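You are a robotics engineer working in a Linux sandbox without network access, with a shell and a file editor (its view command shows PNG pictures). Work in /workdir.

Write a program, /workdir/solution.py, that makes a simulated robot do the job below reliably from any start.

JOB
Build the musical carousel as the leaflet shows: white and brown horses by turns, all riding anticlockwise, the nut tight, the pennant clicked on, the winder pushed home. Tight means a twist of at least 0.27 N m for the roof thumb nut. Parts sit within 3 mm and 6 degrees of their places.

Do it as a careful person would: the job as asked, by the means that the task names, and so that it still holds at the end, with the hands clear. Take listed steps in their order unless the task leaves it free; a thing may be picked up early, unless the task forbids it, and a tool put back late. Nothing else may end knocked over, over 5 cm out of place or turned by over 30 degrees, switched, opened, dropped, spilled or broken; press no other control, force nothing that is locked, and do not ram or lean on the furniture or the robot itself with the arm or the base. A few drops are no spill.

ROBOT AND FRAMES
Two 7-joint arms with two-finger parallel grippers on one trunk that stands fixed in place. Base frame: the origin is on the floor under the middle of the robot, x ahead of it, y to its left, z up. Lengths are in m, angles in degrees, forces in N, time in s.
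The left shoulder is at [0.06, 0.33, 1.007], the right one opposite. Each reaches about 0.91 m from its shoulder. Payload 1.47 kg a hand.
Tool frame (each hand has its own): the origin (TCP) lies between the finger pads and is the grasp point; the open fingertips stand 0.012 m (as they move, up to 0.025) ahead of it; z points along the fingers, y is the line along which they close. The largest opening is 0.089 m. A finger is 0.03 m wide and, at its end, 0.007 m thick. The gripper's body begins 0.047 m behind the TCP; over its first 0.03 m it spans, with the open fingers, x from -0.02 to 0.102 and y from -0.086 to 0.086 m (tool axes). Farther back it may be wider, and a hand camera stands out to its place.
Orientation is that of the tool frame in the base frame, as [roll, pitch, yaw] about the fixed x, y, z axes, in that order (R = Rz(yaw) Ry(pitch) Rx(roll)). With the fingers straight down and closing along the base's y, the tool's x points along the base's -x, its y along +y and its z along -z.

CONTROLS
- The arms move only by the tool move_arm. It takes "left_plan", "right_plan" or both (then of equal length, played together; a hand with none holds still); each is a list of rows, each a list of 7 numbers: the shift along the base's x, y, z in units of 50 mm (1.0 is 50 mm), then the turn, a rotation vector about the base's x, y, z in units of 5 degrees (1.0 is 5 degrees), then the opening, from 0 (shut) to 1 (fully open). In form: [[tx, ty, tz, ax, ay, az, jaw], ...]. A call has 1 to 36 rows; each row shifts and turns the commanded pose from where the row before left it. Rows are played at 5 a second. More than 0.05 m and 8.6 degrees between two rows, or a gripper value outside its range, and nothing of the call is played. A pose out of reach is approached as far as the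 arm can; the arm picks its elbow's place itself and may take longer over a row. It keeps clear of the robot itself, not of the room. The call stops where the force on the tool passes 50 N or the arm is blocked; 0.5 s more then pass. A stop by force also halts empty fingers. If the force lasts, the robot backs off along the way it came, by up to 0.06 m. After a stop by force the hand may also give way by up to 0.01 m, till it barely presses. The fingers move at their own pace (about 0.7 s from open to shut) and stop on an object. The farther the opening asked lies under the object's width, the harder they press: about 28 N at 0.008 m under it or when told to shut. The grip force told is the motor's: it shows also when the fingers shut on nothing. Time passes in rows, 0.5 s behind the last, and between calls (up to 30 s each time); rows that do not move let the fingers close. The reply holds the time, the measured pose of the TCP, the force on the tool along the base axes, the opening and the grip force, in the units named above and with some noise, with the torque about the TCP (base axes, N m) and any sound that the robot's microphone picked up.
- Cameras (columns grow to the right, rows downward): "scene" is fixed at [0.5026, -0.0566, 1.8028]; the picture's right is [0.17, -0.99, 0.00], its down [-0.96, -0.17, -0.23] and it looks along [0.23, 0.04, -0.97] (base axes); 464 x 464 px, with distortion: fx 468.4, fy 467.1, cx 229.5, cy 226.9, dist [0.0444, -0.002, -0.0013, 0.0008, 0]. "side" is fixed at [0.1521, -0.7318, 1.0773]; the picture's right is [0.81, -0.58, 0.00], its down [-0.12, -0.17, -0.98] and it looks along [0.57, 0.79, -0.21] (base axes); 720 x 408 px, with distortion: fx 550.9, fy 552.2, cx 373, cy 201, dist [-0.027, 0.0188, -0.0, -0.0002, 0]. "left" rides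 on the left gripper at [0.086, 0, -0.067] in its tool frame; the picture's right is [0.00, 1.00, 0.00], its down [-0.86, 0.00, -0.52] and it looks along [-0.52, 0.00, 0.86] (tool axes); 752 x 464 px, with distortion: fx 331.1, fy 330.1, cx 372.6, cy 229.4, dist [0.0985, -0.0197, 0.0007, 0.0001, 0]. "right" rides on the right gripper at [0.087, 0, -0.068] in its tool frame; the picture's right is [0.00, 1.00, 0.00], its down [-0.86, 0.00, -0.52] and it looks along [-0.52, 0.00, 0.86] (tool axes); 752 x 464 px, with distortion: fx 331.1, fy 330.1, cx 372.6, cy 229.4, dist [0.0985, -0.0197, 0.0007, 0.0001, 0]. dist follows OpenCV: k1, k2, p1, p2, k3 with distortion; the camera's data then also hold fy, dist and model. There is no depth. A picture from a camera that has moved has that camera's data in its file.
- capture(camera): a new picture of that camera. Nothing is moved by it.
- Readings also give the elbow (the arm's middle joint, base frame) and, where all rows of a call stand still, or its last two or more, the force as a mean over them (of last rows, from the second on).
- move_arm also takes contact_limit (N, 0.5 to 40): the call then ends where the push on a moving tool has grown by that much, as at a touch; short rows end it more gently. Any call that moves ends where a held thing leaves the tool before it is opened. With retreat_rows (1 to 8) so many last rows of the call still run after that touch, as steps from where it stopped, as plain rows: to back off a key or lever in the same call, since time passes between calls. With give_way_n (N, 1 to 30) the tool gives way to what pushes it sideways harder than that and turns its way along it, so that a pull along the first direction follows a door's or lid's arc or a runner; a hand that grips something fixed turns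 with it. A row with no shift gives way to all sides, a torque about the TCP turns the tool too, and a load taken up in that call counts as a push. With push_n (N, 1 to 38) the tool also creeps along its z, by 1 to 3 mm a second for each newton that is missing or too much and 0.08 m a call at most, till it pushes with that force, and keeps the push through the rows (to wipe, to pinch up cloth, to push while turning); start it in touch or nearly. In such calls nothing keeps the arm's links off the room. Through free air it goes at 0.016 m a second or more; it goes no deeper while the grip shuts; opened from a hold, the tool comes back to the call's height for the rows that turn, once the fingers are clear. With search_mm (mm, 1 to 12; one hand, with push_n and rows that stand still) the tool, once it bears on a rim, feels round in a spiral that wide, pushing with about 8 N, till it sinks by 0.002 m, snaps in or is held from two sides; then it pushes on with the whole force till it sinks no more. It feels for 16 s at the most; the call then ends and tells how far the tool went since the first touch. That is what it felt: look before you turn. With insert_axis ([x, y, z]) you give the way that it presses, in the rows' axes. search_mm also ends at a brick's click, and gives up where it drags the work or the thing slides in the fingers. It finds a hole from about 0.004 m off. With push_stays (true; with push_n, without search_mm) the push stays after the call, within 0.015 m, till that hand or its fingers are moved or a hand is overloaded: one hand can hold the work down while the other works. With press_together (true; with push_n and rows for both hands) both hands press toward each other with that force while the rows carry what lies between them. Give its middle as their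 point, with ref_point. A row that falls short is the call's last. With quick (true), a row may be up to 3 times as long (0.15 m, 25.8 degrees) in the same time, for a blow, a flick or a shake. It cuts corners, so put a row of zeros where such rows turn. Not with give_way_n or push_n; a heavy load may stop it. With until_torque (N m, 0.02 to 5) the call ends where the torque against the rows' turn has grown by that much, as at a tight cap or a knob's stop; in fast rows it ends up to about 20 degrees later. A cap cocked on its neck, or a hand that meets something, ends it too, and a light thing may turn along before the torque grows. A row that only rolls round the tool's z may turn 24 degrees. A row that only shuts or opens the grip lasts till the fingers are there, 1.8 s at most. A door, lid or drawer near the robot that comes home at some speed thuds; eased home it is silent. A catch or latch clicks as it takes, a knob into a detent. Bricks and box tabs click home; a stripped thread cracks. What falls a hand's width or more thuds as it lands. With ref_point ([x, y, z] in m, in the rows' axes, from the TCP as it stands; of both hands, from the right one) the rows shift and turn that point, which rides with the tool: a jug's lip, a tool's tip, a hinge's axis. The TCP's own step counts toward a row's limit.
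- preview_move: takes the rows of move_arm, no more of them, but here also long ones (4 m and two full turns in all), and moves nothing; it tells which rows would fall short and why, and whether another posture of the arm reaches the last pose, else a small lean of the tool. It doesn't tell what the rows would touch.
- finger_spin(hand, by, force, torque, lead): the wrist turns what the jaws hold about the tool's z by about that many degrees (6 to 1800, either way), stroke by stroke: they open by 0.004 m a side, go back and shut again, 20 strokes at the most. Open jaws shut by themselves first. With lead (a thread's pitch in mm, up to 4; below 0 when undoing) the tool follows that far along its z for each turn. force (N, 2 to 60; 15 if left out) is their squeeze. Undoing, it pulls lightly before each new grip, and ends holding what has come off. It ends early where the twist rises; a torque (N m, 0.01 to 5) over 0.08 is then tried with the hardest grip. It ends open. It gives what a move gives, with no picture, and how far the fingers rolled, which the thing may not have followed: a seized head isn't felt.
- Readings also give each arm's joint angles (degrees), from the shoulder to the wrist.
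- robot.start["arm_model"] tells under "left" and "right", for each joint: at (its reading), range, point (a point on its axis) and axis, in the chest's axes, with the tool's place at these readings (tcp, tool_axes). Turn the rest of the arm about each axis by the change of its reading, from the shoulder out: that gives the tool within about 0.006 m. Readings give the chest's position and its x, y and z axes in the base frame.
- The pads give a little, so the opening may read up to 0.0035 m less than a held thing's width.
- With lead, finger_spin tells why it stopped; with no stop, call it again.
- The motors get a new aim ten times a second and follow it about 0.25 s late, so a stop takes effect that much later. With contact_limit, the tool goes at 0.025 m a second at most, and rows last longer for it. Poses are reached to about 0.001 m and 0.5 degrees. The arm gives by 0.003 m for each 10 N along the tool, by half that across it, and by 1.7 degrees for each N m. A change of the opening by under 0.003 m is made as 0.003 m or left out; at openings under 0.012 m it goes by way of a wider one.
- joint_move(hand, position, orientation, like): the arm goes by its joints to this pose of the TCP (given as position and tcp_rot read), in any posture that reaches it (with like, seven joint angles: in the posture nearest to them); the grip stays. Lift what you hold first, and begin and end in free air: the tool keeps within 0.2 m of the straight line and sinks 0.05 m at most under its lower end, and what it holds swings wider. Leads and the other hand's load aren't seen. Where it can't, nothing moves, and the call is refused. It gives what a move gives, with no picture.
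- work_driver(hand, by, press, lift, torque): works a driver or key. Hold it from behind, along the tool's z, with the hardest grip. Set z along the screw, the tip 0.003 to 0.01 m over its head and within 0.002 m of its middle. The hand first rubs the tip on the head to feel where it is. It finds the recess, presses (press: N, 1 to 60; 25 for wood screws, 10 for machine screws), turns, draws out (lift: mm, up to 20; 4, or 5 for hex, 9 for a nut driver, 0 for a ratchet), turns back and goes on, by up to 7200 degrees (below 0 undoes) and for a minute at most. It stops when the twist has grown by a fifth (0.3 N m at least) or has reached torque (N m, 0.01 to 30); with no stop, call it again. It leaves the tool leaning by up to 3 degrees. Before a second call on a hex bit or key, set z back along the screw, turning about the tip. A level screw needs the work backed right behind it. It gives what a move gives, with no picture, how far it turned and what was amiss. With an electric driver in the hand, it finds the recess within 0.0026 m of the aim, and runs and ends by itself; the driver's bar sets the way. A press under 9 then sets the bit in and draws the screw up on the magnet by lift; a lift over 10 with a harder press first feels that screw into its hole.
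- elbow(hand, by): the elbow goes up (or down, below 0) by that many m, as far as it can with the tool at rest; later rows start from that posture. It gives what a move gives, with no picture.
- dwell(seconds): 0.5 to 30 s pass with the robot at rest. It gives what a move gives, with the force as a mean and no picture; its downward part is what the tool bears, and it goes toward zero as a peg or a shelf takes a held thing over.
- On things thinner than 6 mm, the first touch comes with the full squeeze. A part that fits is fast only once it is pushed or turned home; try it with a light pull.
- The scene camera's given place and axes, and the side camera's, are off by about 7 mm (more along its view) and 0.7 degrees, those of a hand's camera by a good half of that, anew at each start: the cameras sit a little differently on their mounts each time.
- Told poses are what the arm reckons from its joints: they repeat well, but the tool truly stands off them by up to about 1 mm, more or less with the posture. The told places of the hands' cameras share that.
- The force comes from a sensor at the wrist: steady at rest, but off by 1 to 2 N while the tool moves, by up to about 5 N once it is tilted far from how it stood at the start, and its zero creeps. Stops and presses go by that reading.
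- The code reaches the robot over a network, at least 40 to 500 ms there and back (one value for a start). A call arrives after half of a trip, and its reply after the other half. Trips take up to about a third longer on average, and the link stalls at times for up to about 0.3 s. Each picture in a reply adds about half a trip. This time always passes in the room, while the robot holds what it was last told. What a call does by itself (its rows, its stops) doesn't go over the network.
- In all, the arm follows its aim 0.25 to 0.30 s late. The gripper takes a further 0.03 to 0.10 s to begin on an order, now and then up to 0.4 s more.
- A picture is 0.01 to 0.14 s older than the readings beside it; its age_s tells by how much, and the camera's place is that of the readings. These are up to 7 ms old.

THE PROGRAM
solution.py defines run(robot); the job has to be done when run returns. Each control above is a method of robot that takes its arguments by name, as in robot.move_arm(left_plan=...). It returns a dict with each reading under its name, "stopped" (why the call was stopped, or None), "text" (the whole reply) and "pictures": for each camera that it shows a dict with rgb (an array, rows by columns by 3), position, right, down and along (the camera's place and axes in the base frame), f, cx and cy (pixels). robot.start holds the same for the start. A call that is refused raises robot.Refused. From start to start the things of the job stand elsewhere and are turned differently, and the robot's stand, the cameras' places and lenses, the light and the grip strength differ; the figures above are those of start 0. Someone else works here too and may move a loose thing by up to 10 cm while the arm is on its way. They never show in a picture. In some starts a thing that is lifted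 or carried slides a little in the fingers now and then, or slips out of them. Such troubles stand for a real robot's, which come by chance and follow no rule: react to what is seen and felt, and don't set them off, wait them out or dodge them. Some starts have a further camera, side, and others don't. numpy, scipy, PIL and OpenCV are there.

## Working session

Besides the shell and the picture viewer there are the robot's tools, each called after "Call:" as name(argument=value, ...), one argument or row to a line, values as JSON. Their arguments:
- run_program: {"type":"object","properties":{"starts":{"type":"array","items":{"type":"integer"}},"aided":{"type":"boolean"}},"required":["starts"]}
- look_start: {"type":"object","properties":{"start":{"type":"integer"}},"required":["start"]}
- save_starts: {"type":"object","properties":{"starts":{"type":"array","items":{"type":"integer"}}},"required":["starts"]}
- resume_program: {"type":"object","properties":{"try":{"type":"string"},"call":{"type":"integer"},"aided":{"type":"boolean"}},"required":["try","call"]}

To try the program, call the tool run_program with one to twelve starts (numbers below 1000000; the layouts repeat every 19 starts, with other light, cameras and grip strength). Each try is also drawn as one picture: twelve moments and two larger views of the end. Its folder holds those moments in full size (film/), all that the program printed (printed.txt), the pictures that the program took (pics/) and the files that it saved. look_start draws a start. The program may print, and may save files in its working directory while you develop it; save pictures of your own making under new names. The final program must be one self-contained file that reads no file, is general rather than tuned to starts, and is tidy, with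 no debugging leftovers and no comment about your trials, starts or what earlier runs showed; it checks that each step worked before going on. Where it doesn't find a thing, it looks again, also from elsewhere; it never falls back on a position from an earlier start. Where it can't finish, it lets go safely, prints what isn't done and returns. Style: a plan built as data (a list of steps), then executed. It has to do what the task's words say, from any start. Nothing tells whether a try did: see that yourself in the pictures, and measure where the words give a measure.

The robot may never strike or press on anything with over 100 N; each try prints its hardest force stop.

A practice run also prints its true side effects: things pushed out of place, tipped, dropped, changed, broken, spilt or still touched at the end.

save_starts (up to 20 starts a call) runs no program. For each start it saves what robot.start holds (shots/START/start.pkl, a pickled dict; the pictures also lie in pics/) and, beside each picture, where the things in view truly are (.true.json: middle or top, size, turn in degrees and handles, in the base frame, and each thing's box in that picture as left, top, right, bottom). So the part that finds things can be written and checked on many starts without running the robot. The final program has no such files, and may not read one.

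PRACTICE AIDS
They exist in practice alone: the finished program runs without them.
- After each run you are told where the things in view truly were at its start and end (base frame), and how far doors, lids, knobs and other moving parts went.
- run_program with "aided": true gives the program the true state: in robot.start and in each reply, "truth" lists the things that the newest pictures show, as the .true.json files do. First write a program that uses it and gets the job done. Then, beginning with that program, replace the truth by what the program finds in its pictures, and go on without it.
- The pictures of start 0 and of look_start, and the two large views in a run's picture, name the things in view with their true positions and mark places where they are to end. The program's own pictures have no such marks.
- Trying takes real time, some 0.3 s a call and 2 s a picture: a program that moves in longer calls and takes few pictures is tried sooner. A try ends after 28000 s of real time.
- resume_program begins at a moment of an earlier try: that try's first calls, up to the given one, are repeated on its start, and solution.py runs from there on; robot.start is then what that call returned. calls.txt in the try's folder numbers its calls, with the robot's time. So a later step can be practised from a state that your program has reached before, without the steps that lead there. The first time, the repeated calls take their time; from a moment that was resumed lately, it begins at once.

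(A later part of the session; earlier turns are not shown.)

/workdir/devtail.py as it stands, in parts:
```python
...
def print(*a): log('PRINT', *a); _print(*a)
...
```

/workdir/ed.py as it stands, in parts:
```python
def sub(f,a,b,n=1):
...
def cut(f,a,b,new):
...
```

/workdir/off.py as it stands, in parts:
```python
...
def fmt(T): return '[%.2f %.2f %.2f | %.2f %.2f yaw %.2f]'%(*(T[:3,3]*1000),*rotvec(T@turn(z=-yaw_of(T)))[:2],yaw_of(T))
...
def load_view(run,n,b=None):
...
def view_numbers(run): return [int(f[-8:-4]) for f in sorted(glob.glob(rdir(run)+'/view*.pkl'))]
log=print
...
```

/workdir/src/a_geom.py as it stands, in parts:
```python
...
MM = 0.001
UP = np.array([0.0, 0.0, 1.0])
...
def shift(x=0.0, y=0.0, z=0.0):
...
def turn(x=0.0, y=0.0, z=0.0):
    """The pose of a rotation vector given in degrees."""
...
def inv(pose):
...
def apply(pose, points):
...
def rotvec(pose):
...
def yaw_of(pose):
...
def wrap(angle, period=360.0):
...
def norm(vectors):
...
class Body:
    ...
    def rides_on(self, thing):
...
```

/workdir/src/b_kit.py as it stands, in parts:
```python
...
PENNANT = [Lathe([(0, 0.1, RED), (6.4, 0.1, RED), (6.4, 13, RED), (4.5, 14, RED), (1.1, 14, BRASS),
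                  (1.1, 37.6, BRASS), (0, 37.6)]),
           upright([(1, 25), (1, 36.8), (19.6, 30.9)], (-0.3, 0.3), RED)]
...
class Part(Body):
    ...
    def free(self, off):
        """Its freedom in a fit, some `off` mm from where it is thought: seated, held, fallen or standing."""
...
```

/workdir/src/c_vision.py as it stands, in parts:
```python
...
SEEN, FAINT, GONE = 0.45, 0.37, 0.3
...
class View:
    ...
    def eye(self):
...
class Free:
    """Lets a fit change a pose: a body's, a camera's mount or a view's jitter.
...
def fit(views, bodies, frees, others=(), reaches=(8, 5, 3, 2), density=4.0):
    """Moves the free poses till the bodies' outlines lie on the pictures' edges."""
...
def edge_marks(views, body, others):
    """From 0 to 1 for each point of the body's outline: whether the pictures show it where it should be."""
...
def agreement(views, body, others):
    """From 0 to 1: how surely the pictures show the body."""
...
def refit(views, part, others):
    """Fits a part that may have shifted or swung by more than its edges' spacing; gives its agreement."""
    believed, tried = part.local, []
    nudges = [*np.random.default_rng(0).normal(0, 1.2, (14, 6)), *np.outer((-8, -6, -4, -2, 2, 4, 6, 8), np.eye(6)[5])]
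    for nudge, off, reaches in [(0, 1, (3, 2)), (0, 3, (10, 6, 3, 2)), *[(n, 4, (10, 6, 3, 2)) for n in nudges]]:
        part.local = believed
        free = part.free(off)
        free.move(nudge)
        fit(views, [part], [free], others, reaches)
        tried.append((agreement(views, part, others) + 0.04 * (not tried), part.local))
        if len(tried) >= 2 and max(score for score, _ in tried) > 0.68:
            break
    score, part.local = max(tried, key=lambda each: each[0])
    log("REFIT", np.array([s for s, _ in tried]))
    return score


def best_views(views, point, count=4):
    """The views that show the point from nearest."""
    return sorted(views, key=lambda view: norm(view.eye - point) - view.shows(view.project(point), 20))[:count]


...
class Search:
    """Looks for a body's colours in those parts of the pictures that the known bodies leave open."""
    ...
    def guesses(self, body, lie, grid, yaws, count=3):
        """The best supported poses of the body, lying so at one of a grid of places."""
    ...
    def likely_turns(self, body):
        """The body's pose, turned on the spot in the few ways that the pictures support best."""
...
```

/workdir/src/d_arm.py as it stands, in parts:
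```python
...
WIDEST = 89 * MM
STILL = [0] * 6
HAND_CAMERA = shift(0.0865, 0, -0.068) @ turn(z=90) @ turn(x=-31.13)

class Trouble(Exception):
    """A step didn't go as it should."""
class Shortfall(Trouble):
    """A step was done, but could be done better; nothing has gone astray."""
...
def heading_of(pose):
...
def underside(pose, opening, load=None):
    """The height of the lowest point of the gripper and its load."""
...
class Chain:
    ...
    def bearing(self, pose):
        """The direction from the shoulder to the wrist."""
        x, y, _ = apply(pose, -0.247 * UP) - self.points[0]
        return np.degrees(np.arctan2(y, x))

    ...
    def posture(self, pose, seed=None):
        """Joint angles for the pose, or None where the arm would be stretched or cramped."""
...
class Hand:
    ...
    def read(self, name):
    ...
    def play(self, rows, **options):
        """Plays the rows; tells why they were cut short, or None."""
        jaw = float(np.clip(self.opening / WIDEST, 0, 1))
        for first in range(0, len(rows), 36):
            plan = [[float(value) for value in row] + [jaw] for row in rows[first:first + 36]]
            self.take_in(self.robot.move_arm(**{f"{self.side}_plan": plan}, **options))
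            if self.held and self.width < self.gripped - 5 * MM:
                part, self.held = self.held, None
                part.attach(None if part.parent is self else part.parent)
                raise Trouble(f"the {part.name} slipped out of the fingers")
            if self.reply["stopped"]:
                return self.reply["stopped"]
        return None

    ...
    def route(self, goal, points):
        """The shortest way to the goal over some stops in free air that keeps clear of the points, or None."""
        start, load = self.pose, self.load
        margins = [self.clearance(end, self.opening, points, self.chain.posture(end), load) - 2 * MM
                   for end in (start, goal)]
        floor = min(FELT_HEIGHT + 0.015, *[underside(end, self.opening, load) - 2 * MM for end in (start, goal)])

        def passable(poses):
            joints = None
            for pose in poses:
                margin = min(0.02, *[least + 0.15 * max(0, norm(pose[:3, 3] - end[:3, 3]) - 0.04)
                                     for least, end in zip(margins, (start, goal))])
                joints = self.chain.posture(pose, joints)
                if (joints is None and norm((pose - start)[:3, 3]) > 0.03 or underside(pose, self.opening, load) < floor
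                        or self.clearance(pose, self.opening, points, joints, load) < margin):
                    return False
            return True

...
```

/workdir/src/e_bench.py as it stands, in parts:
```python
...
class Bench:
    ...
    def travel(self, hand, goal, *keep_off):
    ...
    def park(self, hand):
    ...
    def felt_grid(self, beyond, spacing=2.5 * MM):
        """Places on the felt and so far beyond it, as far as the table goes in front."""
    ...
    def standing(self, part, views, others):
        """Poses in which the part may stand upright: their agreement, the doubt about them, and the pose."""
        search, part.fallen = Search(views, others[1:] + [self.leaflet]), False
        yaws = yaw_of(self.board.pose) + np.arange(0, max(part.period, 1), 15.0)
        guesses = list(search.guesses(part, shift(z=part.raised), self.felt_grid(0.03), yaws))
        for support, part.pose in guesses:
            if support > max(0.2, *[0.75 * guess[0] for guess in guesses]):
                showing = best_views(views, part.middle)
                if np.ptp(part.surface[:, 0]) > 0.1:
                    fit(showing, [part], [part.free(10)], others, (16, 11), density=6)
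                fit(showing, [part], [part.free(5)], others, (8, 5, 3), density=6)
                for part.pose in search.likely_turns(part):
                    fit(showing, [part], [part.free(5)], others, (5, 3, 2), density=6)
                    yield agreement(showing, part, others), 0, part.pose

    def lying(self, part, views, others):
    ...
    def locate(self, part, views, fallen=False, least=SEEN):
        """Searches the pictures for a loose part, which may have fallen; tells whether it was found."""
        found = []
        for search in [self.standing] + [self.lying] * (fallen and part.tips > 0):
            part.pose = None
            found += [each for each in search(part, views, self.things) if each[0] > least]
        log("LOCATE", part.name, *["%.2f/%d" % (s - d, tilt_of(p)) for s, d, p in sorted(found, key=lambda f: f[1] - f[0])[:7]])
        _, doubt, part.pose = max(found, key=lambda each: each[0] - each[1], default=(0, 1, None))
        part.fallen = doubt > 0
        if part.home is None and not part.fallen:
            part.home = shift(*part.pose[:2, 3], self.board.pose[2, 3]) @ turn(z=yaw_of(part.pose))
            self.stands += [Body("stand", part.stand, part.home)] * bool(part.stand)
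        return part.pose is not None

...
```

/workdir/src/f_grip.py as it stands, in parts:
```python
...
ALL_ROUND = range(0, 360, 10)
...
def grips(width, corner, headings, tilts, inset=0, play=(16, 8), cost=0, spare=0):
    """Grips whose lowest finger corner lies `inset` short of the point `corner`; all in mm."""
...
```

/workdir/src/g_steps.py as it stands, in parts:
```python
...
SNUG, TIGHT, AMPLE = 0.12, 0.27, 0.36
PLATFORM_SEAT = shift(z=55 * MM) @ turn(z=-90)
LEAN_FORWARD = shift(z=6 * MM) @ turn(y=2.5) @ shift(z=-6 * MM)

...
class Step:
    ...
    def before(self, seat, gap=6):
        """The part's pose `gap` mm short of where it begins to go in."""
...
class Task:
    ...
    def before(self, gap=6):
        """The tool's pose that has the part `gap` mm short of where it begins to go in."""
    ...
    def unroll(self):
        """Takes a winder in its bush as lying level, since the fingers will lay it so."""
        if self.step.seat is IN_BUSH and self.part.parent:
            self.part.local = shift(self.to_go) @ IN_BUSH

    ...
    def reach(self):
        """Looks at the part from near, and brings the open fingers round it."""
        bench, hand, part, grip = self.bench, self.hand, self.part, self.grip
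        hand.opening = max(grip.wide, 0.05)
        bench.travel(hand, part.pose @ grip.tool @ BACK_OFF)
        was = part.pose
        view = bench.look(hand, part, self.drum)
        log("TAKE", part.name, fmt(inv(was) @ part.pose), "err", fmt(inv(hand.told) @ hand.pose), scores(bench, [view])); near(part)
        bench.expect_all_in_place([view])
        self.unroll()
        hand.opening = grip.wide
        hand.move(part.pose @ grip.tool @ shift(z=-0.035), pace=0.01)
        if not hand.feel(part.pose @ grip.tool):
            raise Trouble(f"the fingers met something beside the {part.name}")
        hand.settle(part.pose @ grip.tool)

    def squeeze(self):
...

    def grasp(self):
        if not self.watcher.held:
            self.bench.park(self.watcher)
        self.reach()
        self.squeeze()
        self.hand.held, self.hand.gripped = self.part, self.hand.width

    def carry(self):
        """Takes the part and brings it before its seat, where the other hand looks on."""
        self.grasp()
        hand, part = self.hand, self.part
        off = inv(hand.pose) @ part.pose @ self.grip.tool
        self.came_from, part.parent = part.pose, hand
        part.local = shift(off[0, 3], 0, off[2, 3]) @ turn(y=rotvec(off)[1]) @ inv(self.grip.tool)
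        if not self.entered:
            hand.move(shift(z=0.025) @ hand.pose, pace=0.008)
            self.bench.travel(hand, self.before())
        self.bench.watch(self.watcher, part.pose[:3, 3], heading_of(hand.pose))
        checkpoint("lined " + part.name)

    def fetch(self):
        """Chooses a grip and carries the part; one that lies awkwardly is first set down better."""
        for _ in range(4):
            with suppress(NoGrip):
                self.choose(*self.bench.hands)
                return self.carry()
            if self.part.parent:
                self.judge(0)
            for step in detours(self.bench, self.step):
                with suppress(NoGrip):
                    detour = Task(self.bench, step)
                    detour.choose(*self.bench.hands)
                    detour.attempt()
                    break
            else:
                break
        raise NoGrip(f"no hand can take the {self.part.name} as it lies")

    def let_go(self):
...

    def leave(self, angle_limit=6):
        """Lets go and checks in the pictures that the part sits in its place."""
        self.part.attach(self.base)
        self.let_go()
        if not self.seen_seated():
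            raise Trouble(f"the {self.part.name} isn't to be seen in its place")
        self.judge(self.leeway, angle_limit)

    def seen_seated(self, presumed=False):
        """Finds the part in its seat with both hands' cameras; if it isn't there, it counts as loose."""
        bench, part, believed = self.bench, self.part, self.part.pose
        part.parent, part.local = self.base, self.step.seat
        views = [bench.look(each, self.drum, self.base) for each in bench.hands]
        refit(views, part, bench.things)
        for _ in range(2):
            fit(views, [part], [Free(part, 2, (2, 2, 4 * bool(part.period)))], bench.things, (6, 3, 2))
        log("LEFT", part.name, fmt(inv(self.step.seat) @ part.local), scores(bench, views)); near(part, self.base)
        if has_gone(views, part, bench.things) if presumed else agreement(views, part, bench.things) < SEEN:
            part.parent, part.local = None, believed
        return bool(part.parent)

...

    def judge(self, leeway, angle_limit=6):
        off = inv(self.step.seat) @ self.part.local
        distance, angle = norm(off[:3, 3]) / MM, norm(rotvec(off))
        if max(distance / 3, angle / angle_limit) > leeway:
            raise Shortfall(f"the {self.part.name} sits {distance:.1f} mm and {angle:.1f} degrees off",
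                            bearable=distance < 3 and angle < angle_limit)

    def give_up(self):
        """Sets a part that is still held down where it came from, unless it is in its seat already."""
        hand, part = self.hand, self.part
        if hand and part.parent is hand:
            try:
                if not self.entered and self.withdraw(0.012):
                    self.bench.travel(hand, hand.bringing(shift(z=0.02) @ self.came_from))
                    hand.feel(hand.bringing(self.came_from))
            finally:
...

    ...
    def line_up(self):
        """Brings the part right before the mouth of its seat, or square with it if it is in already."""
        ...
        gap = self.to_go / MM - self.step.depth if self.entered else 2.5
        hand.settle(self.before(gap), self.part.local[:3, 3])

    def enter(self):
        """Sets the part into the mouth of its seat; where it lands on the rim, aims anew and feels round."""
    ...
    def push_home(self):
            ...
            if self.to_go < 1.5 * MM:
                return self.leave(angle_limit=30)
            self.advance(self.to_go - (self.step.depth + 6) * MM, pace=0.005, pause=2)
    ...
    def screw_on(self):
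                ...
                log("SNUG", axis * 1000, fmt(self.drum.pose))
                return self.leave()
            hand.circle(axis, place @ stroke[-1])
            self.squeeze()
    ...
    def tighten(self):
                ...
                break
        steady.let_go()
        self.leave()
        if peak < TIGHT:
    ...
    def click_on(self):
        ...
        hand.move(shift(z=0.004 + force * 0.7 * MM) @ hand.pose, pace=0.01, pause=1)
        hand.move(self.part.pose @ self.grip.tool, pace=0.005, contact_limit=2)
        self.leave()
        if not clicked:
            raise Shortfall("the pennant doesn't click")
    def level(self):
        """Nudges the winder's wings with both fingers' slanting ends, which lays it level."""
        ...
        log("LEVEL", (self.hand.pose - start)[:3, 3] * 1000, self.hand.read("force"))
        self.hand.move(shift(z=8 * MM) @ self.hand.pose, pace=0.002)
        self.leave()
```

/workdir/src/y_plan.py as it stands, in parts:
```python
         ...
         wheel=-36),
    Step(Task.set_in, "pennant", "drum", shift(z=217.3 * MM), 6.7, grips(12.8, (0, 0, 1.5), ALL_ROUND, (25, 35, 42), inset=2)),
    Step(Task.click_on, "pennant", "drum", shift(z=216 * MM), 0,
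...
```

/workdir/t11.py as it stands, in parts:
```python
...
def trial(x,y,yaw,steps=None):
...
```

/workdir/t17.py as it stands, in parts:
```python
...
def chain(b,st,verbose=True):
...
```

View /workdir/v/a.png

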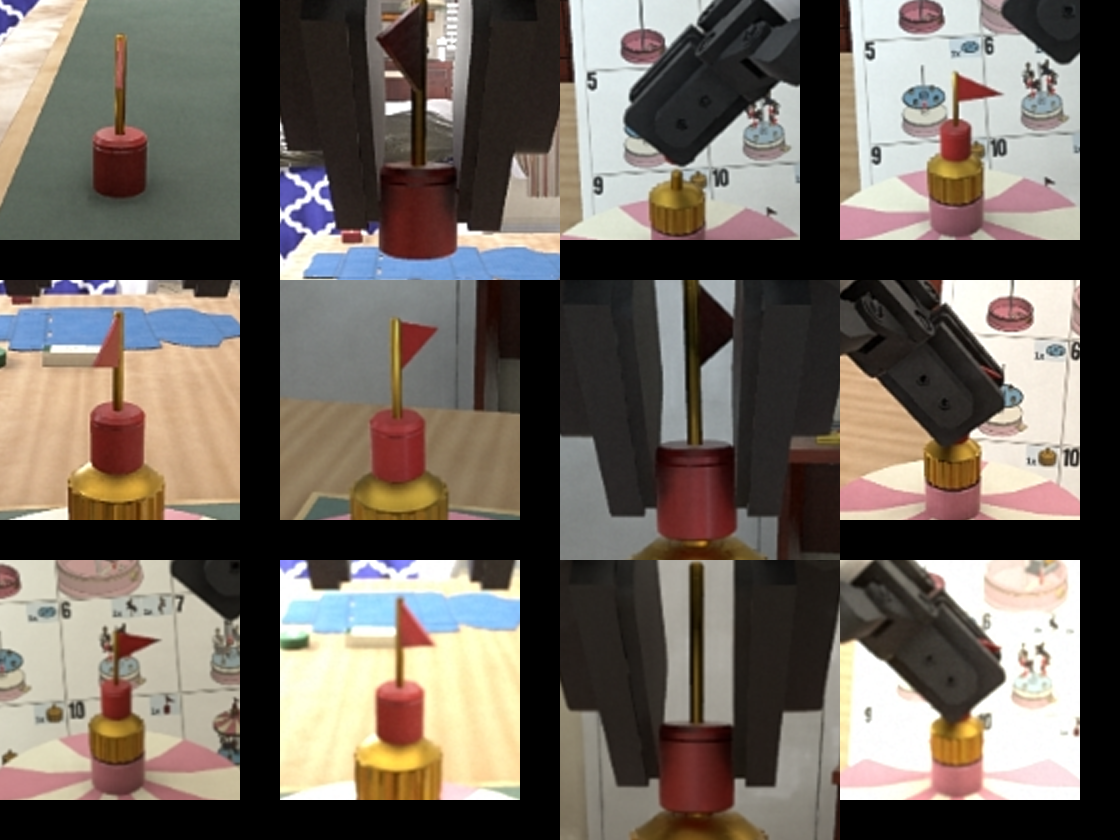

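```bash
cd /workdir
cat > t22.py <<'E'
"""pennant: views and true yaw at TAKE / SIGHT / LEFT"""
from off import *
import re
def cases(runs):
    for r in runs:
        for d in sorted(glob.glob('runs/%03d_start*'%r)):
            run='%d.%s'%(r,d.split('start')[1]); caps=[]; step=None; tag=None
            for l in open(d+'/log.txt'):
                if l.startswith('STEP'): step=l if 'pennant' in l else None
                if ' capture ' in l: caps.append(int(l.split()[0][1:]))
                if step and l.split()[:1] in (['TAKE'],['SIGHT'],['LEFT']): tag=l.split()[0]
                if step and tag and l.startswith('TRUE pennant'):
                    m=re.search(r'yaw (\S+) believed (\S+) tilt (\S+)',l)
                    yield run,step,tag,caps[-1:] if tag=='TAKE' else caps[-2:],float(m[1]),float(m[2]),float(m[3]); tag=None
if __name__=='__main__':
    last=None
    for run,step,tag,ns,t,b,tilt in cases((33,35,36)):
        v=load_view(run,ns[0]); B=v.bench
        if run!=last: print('\n'+run,end=' '); last=run
        if tag=='TAKE': print('|',step.split()[1][0]+step.split()[5][0],step.split()[7]+'/'+step.split()[9],end=' ')
        if tag=='SIGHT':
            h=[h for h in B.hands if h.held][0]; print('h%d(%.1f)'%(wrap(t-heading_of(h.pose),180),h.width*1000),end=' ')
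        if tag=='LEFT': print('L%d/%d'%(wrap(t-yaw_of(B.parts['drum'].pose)),wrap(b-yaw_of(B.parts['drum'].pose))),end=' ')
E
python t22.py
```

```text
33.1 | sr 170/35 h9(12.9) L-1/0 | cl 0/40 L-1/0 
33.10 | sr 180/35 h0(12.7) L0/2 | cr 180/40 L0/0 
33.7 | sr 170/35 h9(12.9) L0/0 | cl 0/40 L0/0 
35.34 | sr 180/35 h-2(12.7) 
35.35 | sr 170/35 h8(12.9) L-1/0 | cl 0/40 L0/0 
35.39 | sr 180/35 h-16(13.0) L-8/0 | cr 180/40 L-2/0 
35.41 | sr 170/35 h9(12.9) L0/0 | cl 0/40 L0/0 
36.42 | sr 180/42 h-1(12.7) L0/0 | cr 180/40 L0/0 
36.43 | sr 180/42 h-1(12.8) L-2/-1 | cr 180/40 L-2/0 
36.44 | sr 180/42 h-3(12.8) h-4(12.8) h-4(12.8) h-3(12.8) L21/6 | sl 10/42 h4(12.8) L15/6 L15/0 | sl 10/42 h6(12.8) L15/5 L15/0 | sl 10/42 h6(12.8) L16/6 | sl 10/42 h0(12.8) L7/2 | cl 0/40 L2/0 
36.45 | sr 180/42 h-1(12.8) L-1/0 | cr 180/40 L-1/0 
36.46 | sr 180/42 h-2(12.7) L-2/-2 | cr 180/40 L-2/0 
36.47 | sr 180/42 h-2(12.9) L-2/0 | cr 180/35 L-2/0 | cr 180/40 L-2/0 
36.48 | sr 180/42 h-2(12.8) L-2/2 L-2/-1 | cl 0/40 L-1/0 
36.49 | sr 180/42 h0(12.7) L0/0 | cr 180/40 L0/0 
36.50 | sr 180/42 h-14(12.9) L-17/-11 L-17/-5 | sl 20/42 h-23(12.9) L0/-1 | cr 180/40 L0/0 
36.54 | sr 180/42 h-1(12.9) h-1(12.9) h0(12.9) L-1/2 | cr 180/40 L1/0 
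```

```bash
cd /workdir && cat > t23.py <<'E'
from t22 import *
import time
def swivel(views,part,others,yaws=range(-180,180,2)):
    believed=part.local
    def evidence(yaw):
        part.local=believed@turn(z=yaw); return (edge_marks(views,part,others)-SEEN).sum()
    e=np.array([evidence(y) for y in yaws]); part.local=believed@turn(z=yaws[e.argmax()]); return e
last=None
for run,step,tag,ns,t,b,tilt in cases((35,36)):
    if tag=='TAKE': continue
    v=load_view(run,ns[-1]); B=v.bench; views=[load_view(run,n,B) for n in ns]; p=B.parts['pennant']
    refit(views,p,B.things); t0=time.time()
    e=swivel(views,p,B.things,range(-60,60,2)); a=yaw_of(p.pose)
    fit(views,[p],[p.free(0.5) if tag=='SIGHT' else Free(p,2,(2,2,4))],B.things,(3,2))
    if run!=last: print('\n'+run,end=' '); last=run
    print(step.split()[1][0]+tag[0],'%d>%d>%d(%.0f)'%(wrap(b-t),wrap(a-t),wrap(yaw_of(p.pose)-t),e.max()-e[30]),end='  ')
print(time.time()-t0)
E
python t23.py 2>&1 | grep -v REFIT | cut -c1-400
```

```text
cL -1>-3>-3(6)  0.2387235164642334
```

```bash
cd /workdir && grep -n "def log" off.py; sed -i 's/^import time/import time, off; off.log=lambda *a:None/' t23.py; python t23.py 2>&1 | cut -c1-400
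```

```text
35.34 sS -1>-1>-1(0)  
35.35 sS 0>0>0(0)  sL 0>1>0(0)  cL 1>2>2(0)  
35.39 sS 6>4>5(0)  sL 7>-1>0(18)  cL 2>0>0(2)  
35.41 sS 0>0>0(0)  sL 0>1>0(0)  cL 0>3>3(0)  
36.42 sS 0>-2>-1(7)  sL -1>5>5(2)  cL 0>-3>-2(8)  
36.43 sS 2>14>14(9)  sL 0>4>2(9)  cL 2>-3>-2(10)  
36.44 sS 5>0>0(0)  sS 6>0>0(4)  sS 6>0>0(6)  sS 6>0>0(6)  sL -15>2>0(27)  sS -15>-5>-5(19)  sL -9>0>0(22)  sL -15>2>1(12)  sS -15>-1>-1(15)  sL -9>0>0(20)  sL -15>0>0(23)  sS -15>-6>-6(13)  sL -10>0>0(23)  sS -8>0>0(16)  sL -5>5>4(19)  cL -2>5>5(2)  
36.45 sS 2>-1>-1(5)  sL 1>-1>0(4)  cL 1>-2>-1(9)  
36.46 sS 2>0>0(4)  sL 0>0>0(2)  cL 2>11>10(2)  
36.47 sS 2>0>0(6)  sL 1>0>0(3)  cL 2>4>3(4)  cL 2>-1>0(2)  
36.48 sS 2>-1>-1(4)  sL 4>-1>0(1)  cL 1>2>0(0)  cL 1>0>0(1)  
36.49 sS 0>3>3(1)  sL 0>-3>-2(4)  cL 0>6>5(4)  
36.50 sS 17>1>1(16)  sL 6>0>0(25)  sL 11>0>0(21)  sS 0>0>0(0)  sL 0>2>0(3)  cL 0>2>2(3)  
36.54 sS 2>3>3(3)  sS 1>3>3(4)  sS 1>3>3(3)  sL 3>5>4(0)  cL -1>-3>-3(6)  0.22878646850585938
```

```bash
cd /workdir && cat ed.py; for s in 42 43 44 45 46 47 48 50 54; do grep -v capture runs/036_start$s/log.txt | awk '/^STEP/{st=$5$6; k=0} /^ #/{match($0,/F\[[^]]*\]/); f=substr($0,RSTART+2,RLENGTH-3); n=split(f,a," "); z=a[n]; if($0 ~ / g2[0-9]/){k++; if(k==2) printf "%s:%.1f ", substr(st,1,4), z-z0} else if(k==0) z0=z}'; echo; done
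```

```text
def sub(f,a,b,n=1):
    f=f if '.' in f else __import__('glob').glob('/workdir/src/%s_*.py'%f)[0]
    s=open(f).read(); assert a in s,(f,a); open(f,'w').write(s.replace(a,b) if n==0 else s.replace(a,b,n))
def cut(f,a,b,new):
    f=f if '.' in f else __import__('glob').glob('/workdir/src/%s_*.py'%f)[0]
    s=open(f).read(); i=s.index(a); j=s.index(b,i) if b else len(s); open(f,'w').write(s[:i]+new+s[j:])
move:-0.5 wind:-0.1 cove:-0.5 plat:-0.4 brow:-0.7 brow:-0.9 whit:-0.4 whit:-0.1 seco:-0.7 seco:-0.1 seco:0.2 seco:-0.3 whit:-0.6 colu:-0.3 roof:-0.6 nutl:-0.3 left:0.1 penn:-0.4 penn:15.5 wind:-3.5 
move:-0.4 wind:-0.3 cove:-0.9 plat:-0.6 brow:-0.5 brow:-0.1 whit:-0.2 whit:0.1 whit:-0.6 colu:-0.9 roof:-0.8 nutl:-0.2 left:0.0 penn:-0.1 penn:15.1 wind:0.8 
move:-1.0 wind:-0.4 cove:-0.9 plat:-0.5 brow:-0.8 brow:-0.3 whit:0.0 whit:-0.7 colu:-0.5 roof:-0.7 roof:-0.7 nutl:-0.2 left:0.2 penn:-0.4 penn:3.1 penn:0.4 penn:0.3 penn:2.7 penn:13.9 wind:1.6 
move:-0.6 wind:-0.2 cove:-0.4 plat:-0.6 plat:-0.7 brow:-0.4 brow:-0.5 whit:-0.1 whit:-0.6 colu:-0.4 roof:-0.4 nutl:-0.4 left:0.0 penn:0.1 penn:15.0 wind:-3.1 wind:-2.2 
move:-0.7 wind:-0.5 cove:-0.3 plat:-0.4 brow:-0.1 brow:-0.7 whit:-0.5 whit:0.4 whit:0.0 colu:-1.1 roof:-0.5 nutl:-0.3 left:-0.2 penn:-0.5 penn:14.1 wind:-3.3 
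move:-0.9 wind:-0.3 cove:-0.5 plat:-0.6 brow:-0.3 brow:0.0 whit:-0.5 whit:-0.3 colu:-0.5 roof:-0.6 nutl:-0.4 left:0.5 penn:-0.3 penn:13.6 wind:-0.9 
move:-0.6 wind:-0.5 cove:-0.5 plat:-0.5 brow:-0.3 brow:-0.3 whit:-0.5 whit:-0.2 whit:-0.4 colu:-0.8 roof:-0.8 nutl:-0.4 left:0.2 penn:-0.1 penn:14.1 wind:1.7 
move:-0.1 wind:-0.2 cove:-0.9 cove:-0.5 plat:-0.7 brow:-0.4 brow:-0.4 whit:-0.1 whit:-0.3 colu:-0.5 roof:-0.7 nutl:-0.3 left:0.0 penn:-0.3 penn:0.2 penn:26.1 wind:-0.2 
move:-0.7 wind:-0.3 cove:-0.8 plat:-0.7 brow:-0.5 brow:0.2 whit:-0.6 whit:0.1 whit:-0.5 colu:-0.4 roof:-0.9 nutl:-0.4 left:0.0 left:0.0 left:-0.2 penn:-0.2 penn:14.3 wind:-1.6 
```

```bash
cd /workdir && cat > /tmp/e1.py <<'E'
import sys; sys.path.insert(0,'/workdir')
from ed import *
# vision
sub('c','''    score, part.local = max(tried, key=lambda each: each[0])
    log("REFIT", np.array([s for s, _ in tried]))
    return score
''','''    score, best = max(tried, key=lambda each: each[0])
    part.local = best if score > SEEN else believed
    log("REFIT", np.array([s for s, _ in tried]))
    if part.solids is PENNANT:
        find_flag(views, part, others)
    return score


def find_flag(views, pennant, others):
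    """Turns the pennant to where most of its edges show, since a flag thought edge-on gives a fit no hold."""
    believed, evidence = pennant.local, {}
    for yaw in range(-180, 180, 2):
        pennant.local = believed @ turn(z=yaw)
        evidence[yaw] = (edge_marks(views, pennant, others) - SEEN).sum() - min(0.8 * abs(yaw), 11)
    pennant.local = believed @ turn(z=max(evidence, key=evidence.get))
''')
# arm
sub('d','self.width < self.gripped - 5 * MM:','self.width < max(self.gripped - 5 * MM, self.gripped / 2):')
sub('d','''        start, load = self.pose, self.load
''','''        start, load = self.pose, self.load
        escape = 0.04 * (self.chain.posture(start) is None)
''')
sub('d','''                if (joints is None and norm((pose - start)[:3, 3]) > 0.03 or underside(pose, self.opening, load) < floor
''','''                if (joints is None and norm(apply(pose - start, WRIST)) >= escape
                        or underside(pose, self.opening, load) < floor
''')
sub('d','apply(pose, -0.247 * UP)','apply(pose, WRIST)')
sub('d','STILL = [0] * 6\n','WRIST = -0.247 * UP\nSTILL = [0] * 6\n')
# steps
sub('g','''    def grasp(self):
        if not self.watcher.held:
            self.bench.park(self.watcher)
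        self.reach()
        self.squeeze()
        self.hand.held, self.hand.gripped = self.part, self.hand.width
''','''    def grasp(self):
        """Takes hold of the part; gives the force on the hand while it was still empty."""
        self.reach()
        idle = self.hand.read("force")
        self.squeeze()
        self.hand.held, self.hand.gripped = self.part, self.hand.width
        return idle
''')
sub('g','''        hand.opening = max(grip.wide, 0.05)
''','''        if not self.watcher.held:
            bench.park(self.watcher)
        hand.opening = max(grip.wide, 0.05)
''')
sub('g','''        self.bench.park(self.watcher)
        self.reach()
''','''        self.reach()
''',0)
sub('g','''        self.grasp()
        hand, part = self.hand, self.part
''','''        idle = self.grasp()
        hand, part = self.hand, self.part
''')
sub('g','''pace=0.008)
            self.bench.travel(hand, self.before())
''','''pace=0.008)
            if (idle - hand.read("force"))[2] > HEAVIEST:
                raise Trouble(f"the {part.name} is caught on something")
            self.bench.travel(hand, self.before())
''')
sub('g','PLATFORM_SEAT =','HEAVIEST = 3\nPLATFORM_SEAT =')
sub('g','@ turn(y=2.5) @','@ turn(y=2.5, z=-1) @')
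sub('g','def leave(self, angle_limit=6):','def leave(self, **limits):')
sub('g','self.judge(self.leeway, angle_limit)','self.judge(self.leeway, **limits)')
cut('g','    def judge(','    def give_up','''    def judge(self, leeway, shifts=3, turns=6):
        """Holds the part against a share of these limits: mm along its own axes, and degrees about them."""
        off = inv(self.step.seat) @ self.part.local
        distance, angle = off[:3, 3] / MM, rotvec(off)
        share = max(norm(distance / shifts), norm(angle / turns))
        if share > leeway:
            raise Shortfall(f"the {self.part.name} sits {norm(distance):.1f} mm and {norm(angle):.1f} degrees off",
                            bearable=share < 1)

''')
sub('g','''        refit(views, part, bench.things)
        for _ in range(2):
''','''        if agreement(views, self.drum, bench.things) < FAINT:
            refit(views, self.drum, bench.things)
        refit(views, part, bench.things)
        for _ in range(2):
''')
sub('g','''        for _ in range(4):
            self.line_up()
            while''','''        for _ in range(4):
            if not self.entered:
                self.line_up()
            while''')
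sub('g','self.leave(angle_limit=30)','self.leave(turns=30)')
sub('g','''self.part.local[:3, 3])
        self.leave()
''','''self.part.local[:3, 3])
        self.leave(turns=(10, 10, 4))
''')
sub('g','''        steady.let_go()
        self.leave()''','''        steady.let_go()
        self.leave(shifts=CENTRED)''')
sub('g','''                return self.leave()
            hand.circle''','''                return self.leave(shifts=CENTRED)
            hand.circle''')
sub('g','''contact_limit=2)
        self.leave()
        if not clicked''','''contact_limit=2)
        self.leave(shifts=CENTRED)
        if not clicked''')
sub('g','''pace=0.002)
        self.leave()''','''pace=0.002)
        self.leave(turns=(5, 30, 30))''')
sub('g','HEAVIEST = 3\n','HEAVIEST = 3\nCENTRED = (6, 6, 3)\n')
sub('g','"""Takes a winder in its bush as lying level, since the fingers will lay it so."""','"""Takes a winder in its bush as lying level, so that the fingers come to it level."""')
sub('y','grips(12.8, (0, 0, 1.5), ALL_ROUND,','grips(12.8, (0, 0, 1.5), range(15, 360, 30),')
E
python /tmp/e1.py; grep -n "def turn" -A6 src/a_geom.py; cat t11.py
```

```text
32:def turn(x=0.0, y=0.0, z=0.0):
33-    """The pose of a rotation vector given in degrees."""
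34-    pose = np.eye(4)
35-    pose[:3, :3] = cv2.Rodrigues(np.radians([x, y, z]))[0]
36-    return pose
37-
38-
"""feasibility of all steps (with routes) for drum offsets"""
from t14 import *
def trial(x,y,yaw,steps=None):
    out=[]
    for i,st in enumerate(PLAN):
        if steps and not any(s in st.part for s in steps) or st.action is Task.tighten: continue
        b=built(x,y,yaw,i); p=b.parts[st.part]; t=time.time()
        try:
            h,g,seat=choose_grip(b,st,b.hands); take=p.pose@g.tool; leave=b.parts[st.base].pose@seat@g.tool
            c=h.clearance(leave,g.loose,b.obstacles(h,without=[p,b.other(h)]))/MM
            put(h,h.rest,0.05); r1=h.route(take@BACK_OFF,b.obstacles(h)); r2=[0]
            if not p.parent:
                put(h,shift(z=0.025)@take,g.width); h.held=p; p.parent=h; p.local=inv(g.tool)
                r2=h.route(h.bringing(b.parts[st.base].pose@st.before(seat)),b.obstacles(h))
            out.append('%s %s h%.0f t%.0f s%.2f c%.0f r%s/%s %.0fs'%(st.part[:9],h.side[0],heading_of(g.tool),(180-tilt_of(g.tool))*np.sign(-g.tool[2,0]),strain(h.chain.posture(b.parts[st.base].pose@st.before(seat)@g.tool)),c,r1 and len(r1),r2 and len(r2),time.time()-t))
        except Trouble as e: out.append(st.part+' NONE')
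    print(x,y,yaw,'; '.join(out),flush=True)
if __name__=='__main__':
  for x,y,yaw in ((0.705,-0.01,-92),(0.715,0.025,-88)): trial(x,y,yaw,sys.argv[1:] or None)
```

```bash
cd /workdir && sed -n 1,30p t14.py | cut -c1-200; cat > /tmp/p.py <<'E'
import sys; sys.path.insert(0,'/workdir')
from t11 import *
for x,y,yaw in ((0.70,-0.02,-92),(0.715,0.025,-88),(0.725,0.0,-90),(0.725,-0.02,-97),(0.725,0.03,-97),(0.735,0,-95),(0.69,0,-85)): trial(x,y,yaw,['pennant'])
E
python /tmp/p.py
```

```text
from off import *
def why(b,step,gs=None,hands=None,held=False):
    part,base=b.named(step.part),b.named(step.base)
    for hand in hands or b.hands:
        pts=b.obstacles(hand,without=[part]+[b.other(hand)]*(not held)); out=[]
        for g in gs or step.grips:
            if not fits(g,part): continue
            seat=step.seats(part,base)[0][1]; take,leave=part.pose@g.tool,base.pose@seat@g.tool; s=''
            st=[(take,g.wide),(take@BACK_OFF,g.wide),(leave,g.loose),(base.pose@step.before(seat)@g.tool,g.width),(leave@BACK_OFF,g.loose)]
            if step.wheel: st.append((base.pose@turn(z=step.wheel)@seat@g.tool,g.loose))
            for pose,op in st:
                j=hand.chain.posture(pose); s+=' J' if j is None else ' H' if underside(pose,op)<0.7494 else ' %d/%d'%(100*strain(j),1000*hand.clearance(pose,op,pts,j))
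            if s.count('J')<3: out.append('%.0f,%.0f:%s'%(heading_of(g.tool),180-tilt_of(g.tool),s))
        print(hand.side,'; '.join(out))
def put(h,pose,width):
    h.told=pose; h.error=np.eye(4); h.width=h.opening=width; h.reply=dict(h.reply); h.reply[h.side+'_joint angles']=h.chain.posture(pose)
def built(x,y,yaw,upto,run='32.3',call=25):
    b=load_state(run,call); d=b.parts['drum']; d.pose=shift(x,y,d.pose[2,3])@turn(z=yaw)
    for st in PLAN[:upto]:
        p=b.parts[st.part]; p.parent,p.local=b.parts[st.base],st.seat
        if st.wheel>0: p.parent.local=p.parent.local@turn(z=st.wheel); p.parent.wheeled=90
    for h in b.hands: put(h,h.rest,WIDEST)
    return b
if __name__=='__main__':
  for x,y,yaw in ((0.71,0,-90),(0.70,0.018,-92),(0.72,0.03,-88),(0.70,-0.02,-93),(0.715,-0.02,-90),(0.725,0,-95)):
    b=built(x,y,yaw,11); print('==',x,y,yaw)
    try:
        h,g,seat=choose_grip(b,HOLD_WINDER,b.hands); put(h,b.parts['winder'].pose@g.tool,g.width); h.held=b.parts['winder']; print('hold',h.side,180-tilt_of(g.tool))
    except Trouble as e: print(e); why(b,HOLD_WINDER); continue

0.7 -0.02 -92 pennant r h165 t42 s0.61 c4 r16/15 1s; pennant r h180 t35 s0.60 c7 r17/1 0s
0.715 0.025 -88 pennant r h165 t42 s0.63 c4 r16/13 1s; pennant l h0 t40 s0.58 c7 r17/1 0s
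0.725 0.0 -90 pennant r h165 t42 s0.62 c4 r16/13 1s; pennant l h0 t40 s0.79 c7 r18/1 0s
0.725 -0.02 -97 pennant r h165 t42 s0.64 c4 r16/13 1s; pennant r h180 t40 s0.60 c7 r17/1 0s
0.725 0.03 -97 pennant r h165 t42 s0.68 c4 r16/14 1s; pennant r h180 t40 s0.66 c7 r19/1 0s
0.735 0 -95 pennant r h165 t42 s0.65 c4 r16/14 1s; pennant r h180 t40 s0.74 c7 r18/1 0s
0.69 0 -85 pennant r h165 t42 s0.59 c4 r16/15 1s; pennant l h0 t35 s0.62 c7 r18/1 0s
```

```bash
cd /workdir && cat > /tmp/e2.py <<'E'
import sys; sys.path.insert(0,'/workdir')
from ed import *
sub('e','''        guesses = list(search.guesses(part, shift(z=part.raised), self.felt_grid(0.03), yaws))
''','''        guesses = list(search.guesses(part, shift(z=part.raised), self.felt_grid(0.03), yaws))
        whole = [each for each in self.parts.values() if each.rides_on(part)]
''')
sub('e','''                    fit(showing, [part], [part.free(10)], others, (16, 11), density=6)
                fit(showing, [part], [part.free(5)], others, (8, 5, 3), density=6)
                for part.pose in search.likely_turns(part):
                    fit(showing, [part], [part.free(5)], others, (5, 3, 2), density=6)
                    yield agreement(showing, part, others), 0, part.pose
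''','''                    fit(showing, whole, [part.free(10)], others, (16, 11), density=6)
                fit(showing, whole, [part.free(5)], others, (8, 5, 3), density=6)
                for part.pose in search.likely_turns(part):
                    fit(showing, whole, [part.free(5)], others, (5, 3, 2), density=6)
                    yield agreement(showing, part, whole + others), 0, part.pose
''')
E
python /tmp/e2.py; cat > /tmp/p.py <<'E'
import sys; sys.path.insert(0,'/workdir')
from off import *
ns=[n for n in view_numbers('36.42') if 845<n<868]; print(ns)
b=load_view('36.42',ns[-1]).bench; views=[load_view('36.42',n,b) for n in ns]
d=b.parts['drum']; print(fmt(d.pose)); t=time.time()
print(b.locate(d,views,fallen=True),time.time()-t); print(d.pose is not None and fmt(d.pose))
E
python /tmp/p.py
```

```text
[846, 848, 850, 852, 854, 857, 859, 861, 863, 865]
[711.36 -12.29 748.75 | 0.00 0.00 yaw -96.33]
LOCATE drum
False 8.129037857055664
False
```

```bash
cd /workdir; cat > /tmp/p.py <<'E'
import sys; sys.path.insert(0,'/workdir')
from off import *
ns=[n for n in view_numbers('36.42') if 845<n<868]
b=load_view('36.42',ns[-1]).bench; views=[load_view('36.42',n,b) for n in ns]
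d=b.parts['drum']; d.pose=None; others=b.things
s=Search(views,others[1:]+[b.leaflet])
for sup,p in s.guesses(d,np.eye(4),b.felt_grid(0.03),np.arange(0,360,15.)): print(round(sup,2),fmt(p))
for a,_,p in b.standing(d,views,others): print(round(a,2),fmt(p))
d.pose=shift(0.687,-0.0105,0.749)@turn(z=-81); print(agreement(views,d,b.things))
E
python /tmp/p.py
```

```text
0.28 [679.07 -22.94 749.00 | 0.00 0.00 yaw -135.00]
0.21 [696.53 81.68 749.00 | 0.00 0.00 yaw 180.00]
0.28 [668.95 -27.70 749.00 | 0.00 0.00 yaw -120.00]
0.11 [678.28 -19.55 749.01 | 0.00 0.00 yaw 94.54]
0.11 [677.97 -20.25 749.07 | 0.00 0.00 yaw 116.29]
0.11 [677.54 -19.83 749.04 | 0.00 0.00 yaw 67.29]
0.09 [655.23 -16.00 750.64 | 0.00 0.00 yaw 118.77]
0.09 [655.59 -15.80 750.20 | 0.00 0.00 yaw -51.17]
0.7578892853550123
```

```bash
cd /workdir && python - <<'E'
from ed import *
sub('e','''        whole = [each for each in self.parts.values() if each.rides_on(part)]
''','''        others = others + [each for each in self.parts.values() if each.parent and each.rides_on(part)]
''')
sub('e','fit(showing, whole,','fit(showing, [part],',0)
sub('e','whole + others','others')
E
python /tmp/p.py
```

```text
0.28 [679.07 -22.94 749.00 | 0.00 0.00 yaw -135.00]
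0.21 [696.53 81.68 749.00 | 0.00 0.00 yaw 180.00]
0.28 [668.95 -27.70 749.00 | 0.00 0.00 yaw -120.00]
0.79 [688.02 -9.79 748.19 | 0.00 0.00 yaw -31.35]
0.12 [665.65 -13.67 752.11 | 0.00 0.00 yaw -14.41]
0.11 [664.88 -13.93 751.95 | 0.00 0.00 yaw 121.51]
0.7578892853550123
```

```bash
cd /workdir && python - <<'E'
from ed import *
cut('c','def find_flag','def best_views','''def swivel(views, part, things):
    """Turns a nearly round part to where most edges show, of itself and of what rides on it."""
    believed, evidence = part.local, {}
    for yaw in range(-180, 180, 2):
        part.local = believed @ turn(z=yaw)
        marks = np.concatenate([edge_marks(views, thing, things) for thing in things if thing.rides_on(part)])
        evidence[yaw] = (marks - SEEN).sum() - min(0.8 * abs(yaw), 11)
    part.local = believed @ turn(z=max(evidence, key=evidence.get))


''')
sub('c','find_flag(views','swivel(views')
sub('e','''        part.fallen = doubt > 0
''','''        part.fallen = doubt > 0
        if any(thing.parent is part for thing in self.things):
            swivel(best_views(views, part.middle, 2), part, self.things)
''')
E
cat >> /tmp/p.py <<'E'
t=time.time(); print(b.locate(d,views),fmt(d.pose),time.time()-t)
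E
python /tmp/p.py | tail -2; cat build.py; cat devtail.py | head -70
```

```text
LOCATE drum 0.79/0
True [688.02 -9.79 748.19 | 0.00 0.00 yaw 112.65] 26.479685068130493
"""build.py                      -> final solution.py
   build.py EXP [RUN CALL]       -> dev build with exp/EXP.py, optionally resuming from runs/RUN*/stateCALL.pkl"""
import sys,glob,base64,zlib
src=''.join(open(f).read()+'\n' for f in sorted(glob.glob('/workdir/src/*.py'))).rstrip()+'\n'
if len(sys.argv)>1:
    src+=open('/workdir/devtail.py').read()
    if len(sys.argv)>2:
        r=sys.argv[2].split('.'); f=glob.glob('/workdir/runs/%03d_%s/state%04d.pkl'%(int(r[0]),'start'+r[1] if len(r)>1 else '*',int(sys.argv[3])))[0]
        src+='RESUME = pickle.loads(zlib.decompress(base64.b64decode(%r)))\n'%base64.b64encode(zlib.compress(open(f,'rb').read()))
    else: src+='RESUME = None\n'
    src+=open('/workdir/exp/%s.py'%sys.argv[1]).read()
compile(src,'solution.py','exec'); open('/workdir/solution.py','w').write(src); print(src.count('\n'),'lines')

# ======================================================================= DEV ONLY
import pickle, sys, time, base64, zlib, traceback
np.set_printoptions(precision=2, suppress=True, linewidth=200)
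def fmt(T): return '[%.2f %.2f %.2f | %.2f %.2f yaw %.2f]' % (*(T[:3, 3] * 1000), *rotvec(T @ turn(z=-yaw_of(T)))[:2], yaw_of(T))
class Spy:
    def __init__(s, robot, calls=0):
        s.robot, s.start, s.Refused, s.calls, s.truth = robot, dict(robot.start), robot.Refused, calls, {}; s.last = s.start
    def __getattr__(s, name):
        if name.startswith('__'): raise AttributeError(name)
        def call(**k):
            try: r = getattr(s.robot, name)(**k)
            except s.Refused as e:
                log('   REFUSED', name, e); raise
            s.calls += 1
            if name == 'capture':
                log('  #%d capture %s' % (s.calls, k['camera']))
                if 'truth' in r: s.truth = r['truth']
                return r
            if name == 'preview_move':
                log('  #%d preview %s' % (s.calls, r['text'])); return r
            s.last = r
            hs = [h for h in ('left', 'right') if h + '_plan' in k or k.get('hand') == h] or ['left', 'right']
            opt = {a: (np.round(b, 3).tolist() if not isinstance(b, (str, bool)) else b) for a, b in k.items() if not a.endswith('_plan') and a not in ('like', 'position', 'orientation', 'hand')}
            for h in hs:
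                log('  #%d %s %s n%d %s t%.0f p%s r%s F%s%s T%s w%.1f g%.0f q%s%s' % (s.calls, name[:5], h[0], len(k.get(h + '_plan', [])), opt or '', r['time'], np.array(r[h + '_position']) * 1000, np.array(r[h + '_tcp_rot']), np.array(r[h + '_force']),
                    ' M%s' % np.array(r[h + '_mean force']) if h + '_mean force' in r else '', np.array(r[h + '_ft_torque']), r[h + '_width'] * 1000, r[h + '_grip_force'], np.array(r[h + '_joint angles']).round().astype(int), ' STOP ' + str(r['stopped']).split('; the commanded pose now lies')[0].replace('the force on the tool changed by as much as was asked', 'touch') if r['stopped'] else ''))
            for l in r['text'].split('\n'):
                if not l.startswith(('time', 'left_', 'right_', 'chest', 'truth')) and 'joints allow' not in l and 'stops so far' not in l and l.strip() and l.strip() not in str(r['stopped']): log('       |', l)
            return r
        return call
_LOG = None
def log(*a):
    global _LOG
    if _LOG is None: _LOG = open('log.txt', 'w')
    _LOG.write(' '.join(' '.join(str(x).split()) if isinstance(x, np.ndarray) else str(x) for x in a).replace('[ ', '[').replace('  ', ' ').replace('  ', ' ') + '\n'); _LOG.flush()
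_print = print
def print(*a): log('PRINT', *a); _print(*a)
DEV = {}
_view_init = View.__init__
def _vi(self, picture, camera, fingers=(), told=None):
    _view_init(self, picture, camera, fingers, told)
    b = DEV.get('bench'); self.number = DEV['spy'].calls
    if b is None: return
    side = next((h.side for h in b.hands if h.camera is camera), 'scene')
    pic = {k: v for k, v in picture.items() if k != 'rgb'}
    pickle.dump(dict(pic=pic, png=cv2.imencode('.png', np.asarray(picture['rgb'], np.uint8))[1], side=side, state=state_of(b), truth=DEV['spy'].truth), open('view%04d.pkl' % self.number, 'wb'))
View.__init__ = _vi
_bench_init = Bench.__init__
def _bi(self, robot):
    _bench_init(self, robot); DEV['bench'] = self
    if RESUME: restore(self, RESUME)
Bench.__init__ = _bi
def plain(o): return {k: v for k, v in vars(o).items() if isinstance(v, (np.ndarray, float, int, bool, str, type(None), np.floating, np.bool_)) and k not in ('surface', 'stand', 'period', 'rest', 'held')}
def state_of(b):
    return dict(calls=DEV['spy'].calls, model={k: DEV['spy'].start[k] for k in ('arm_model', 'chest position', 'chest axes')},
                readings={k: v for k, v in DEV['spy'].last.items() if k not in ('pictures', 'truth', 'arm_model')},
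                board=b.board.pose, overhead=vars(b.overhead).copy(), parts={n: dict(plain(p), parent=p.parent and getattr(p.parent, 'name', None) or p.parent and p.parent.side) for n, p in b.parts.items()},
                stands=[(s.name, s.solids is HOLDER, s.pose) for s in b.stands], bench=plain(b),
                hands=[dict(camera=vars(h.camera).copy(), plain=plain(h), held=h.held and h.held.name) for h in b.hands])
def restore(b, st):
    b.board.pose = b.leaflet.pose = st['board']; vars(b.overhead).update(st['overhead']); vars(b).update(st['bench'])
    for n, p in st['parts'].items():
        p = dict(p)
        if 'pose' in p: p['local'] = p.pop('pose')
        vars(b.parts[n]).update(p); b.parts[n].parent = {**b.parts, 'left': b.hands[0], 'right': b.hands[1], None: None}[p.get('parent')]
    b.stands = [Body(n, HOLDER if k else REST, p) for n, k, p in st['stands']]
    for h, d in zip(b.hands, st['hands']):
        vars(h.camera).update(d['camera']); vars(h).update(d['plain']); h.held = d['held'] and b.parts[d['held']]
def checkpoint(tag):
```

```bash
cd /workdir && python - <<'E'
from ed import *
sub('e','best_views(views, part.middle, 2)','best_views(views, part.middle)')
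E
python /tmp/p.py | tail -1; cat fin.py; ls runs/036_start43 | grep -vE "^(view|state)"; timeout 500 python t11.py | cut -c1-900; python build.py full; mkdir -p old/src_037; cp src/*.py old/src_037/; df -h /workdir | tail -1
```

```text
True [688.02 -9.79 748.19 | 0.00 0.00 yaw 112.65] 62.86136531829834
"""fin.py RUN: last true poses of the parts relative to the drum (aided runs)"""
from off import *
def final(run,upto=1e9):
    last={}
    for n in [n for n in view_numbers(run) if n<=upto][-14:]:
        T=pickle.load(open(rdir(run)+'/view%04d.pkl'%n,'rb'))['truth']
        d=[t for t in T if t['name']=='carousel drum']
        if not d: continue
        d=d[0]; K=shift(*d['centre'][:2],0.749)@turn(z=d['yaw'])@shift(-0.00145)
        for x in T:
            c=apply(inv(K),x['centre'])*1000; k=x['name'].split()[-1]
            if k in('board','leaflet','drum'): continue
            if k=='horse': k=x['name'][0]+'h%d'%(round(np.degrees(np.arctan2(c[1],c[0]))/90)%4*90 if norm(c[:2])<70 else -1)
            last[k]='%s(%.0f %.0f %.0f y%.0f t%d)'%(k[:5],*c,wrap(x['yaw']-d['yaw']),x['tilt'])
    return ' '.join(last[k] for k in sorted(last))
if __name__=='__main__':
  for d in sorted(glob.glob('runs/%03d_start*'%int(sys.argv[1]))):
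    s=d.split('start')[-1]
    for u in sys.argv[2:] or [1e9]: print(s,final('%s.%s'%(sys.argv[1],s),int(u)))
calls.txt
film
film.png
log.txt
pics
printed.txt
solution.py
0.705 -0.01 -92 movement r h180 t25 s0.57 c4 r23/24 7s; winder NONE; cover l h30 t40 s0.74 c9 r14/18 1s; platform l h-60 t40 s0.60 c6 r22/19 1s; first bro r h-150 t-20 s0.68 c9 r14/16 3s; second br r h-30 t-30 s0.65 c14 r21/26 4s; first whi r h-30 t-40 s0.54 c15 r22/28 5s; second wh r h-150 t-20 s0.68 c9 r14/16 3s; column r h180 t40 s0.71 c13 r10/16 1s; roof r h-30 t40 s0.73 c13 r14/17 1s; nut l h-60 t-25 s0.74 c5 r17/14 1s; pennant r h165 t42 s0.62 c4 r16/15 1s; pennant r h180 t40 s0.58 c7 r17/1 0s; winder r h180 t35 s0.50 c6 r16/1 0s; winder r h180 t35 s0.50 c13 r16/1 0s
0.715 0.025 -88 movement r h180 t25 s0.59 c4 r23/17 2s; winder NONE; cover l h30 t40 s0.71 c9 r14/17 1s; platform l h-60 t40 s0.59 c6 r22/19 1s; first bro r h-150 t-20 s0.62 c9 r14/17 3s; second br r h-20 t-30 s0.65 c10 r22/25 5s; first whi r h-30 t-50 s0.58 c16 r23/35 6s; second wh r h-150 t-20 s0.62 c9 r14/14 3s; column r h150 t35 s0.81 c9 r14/17 1s; roof r h-30 t40 s0.73 c13 r14/18 1s; nut l h-60 t-25 s0.62 c5 r17/14 1s; pennant r h165 t42 s0.63 c4 r16/13 1s; pennant l h0 t40 s0.58 c7 r17/1 0s; winder r h180 t35 s0.46 c6 r17/1 0s; winder r h180 t35 s0.46 c13 r17/1 0s
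2169 lines
/dev/vda        252G  7.2G   74G   9% /
```

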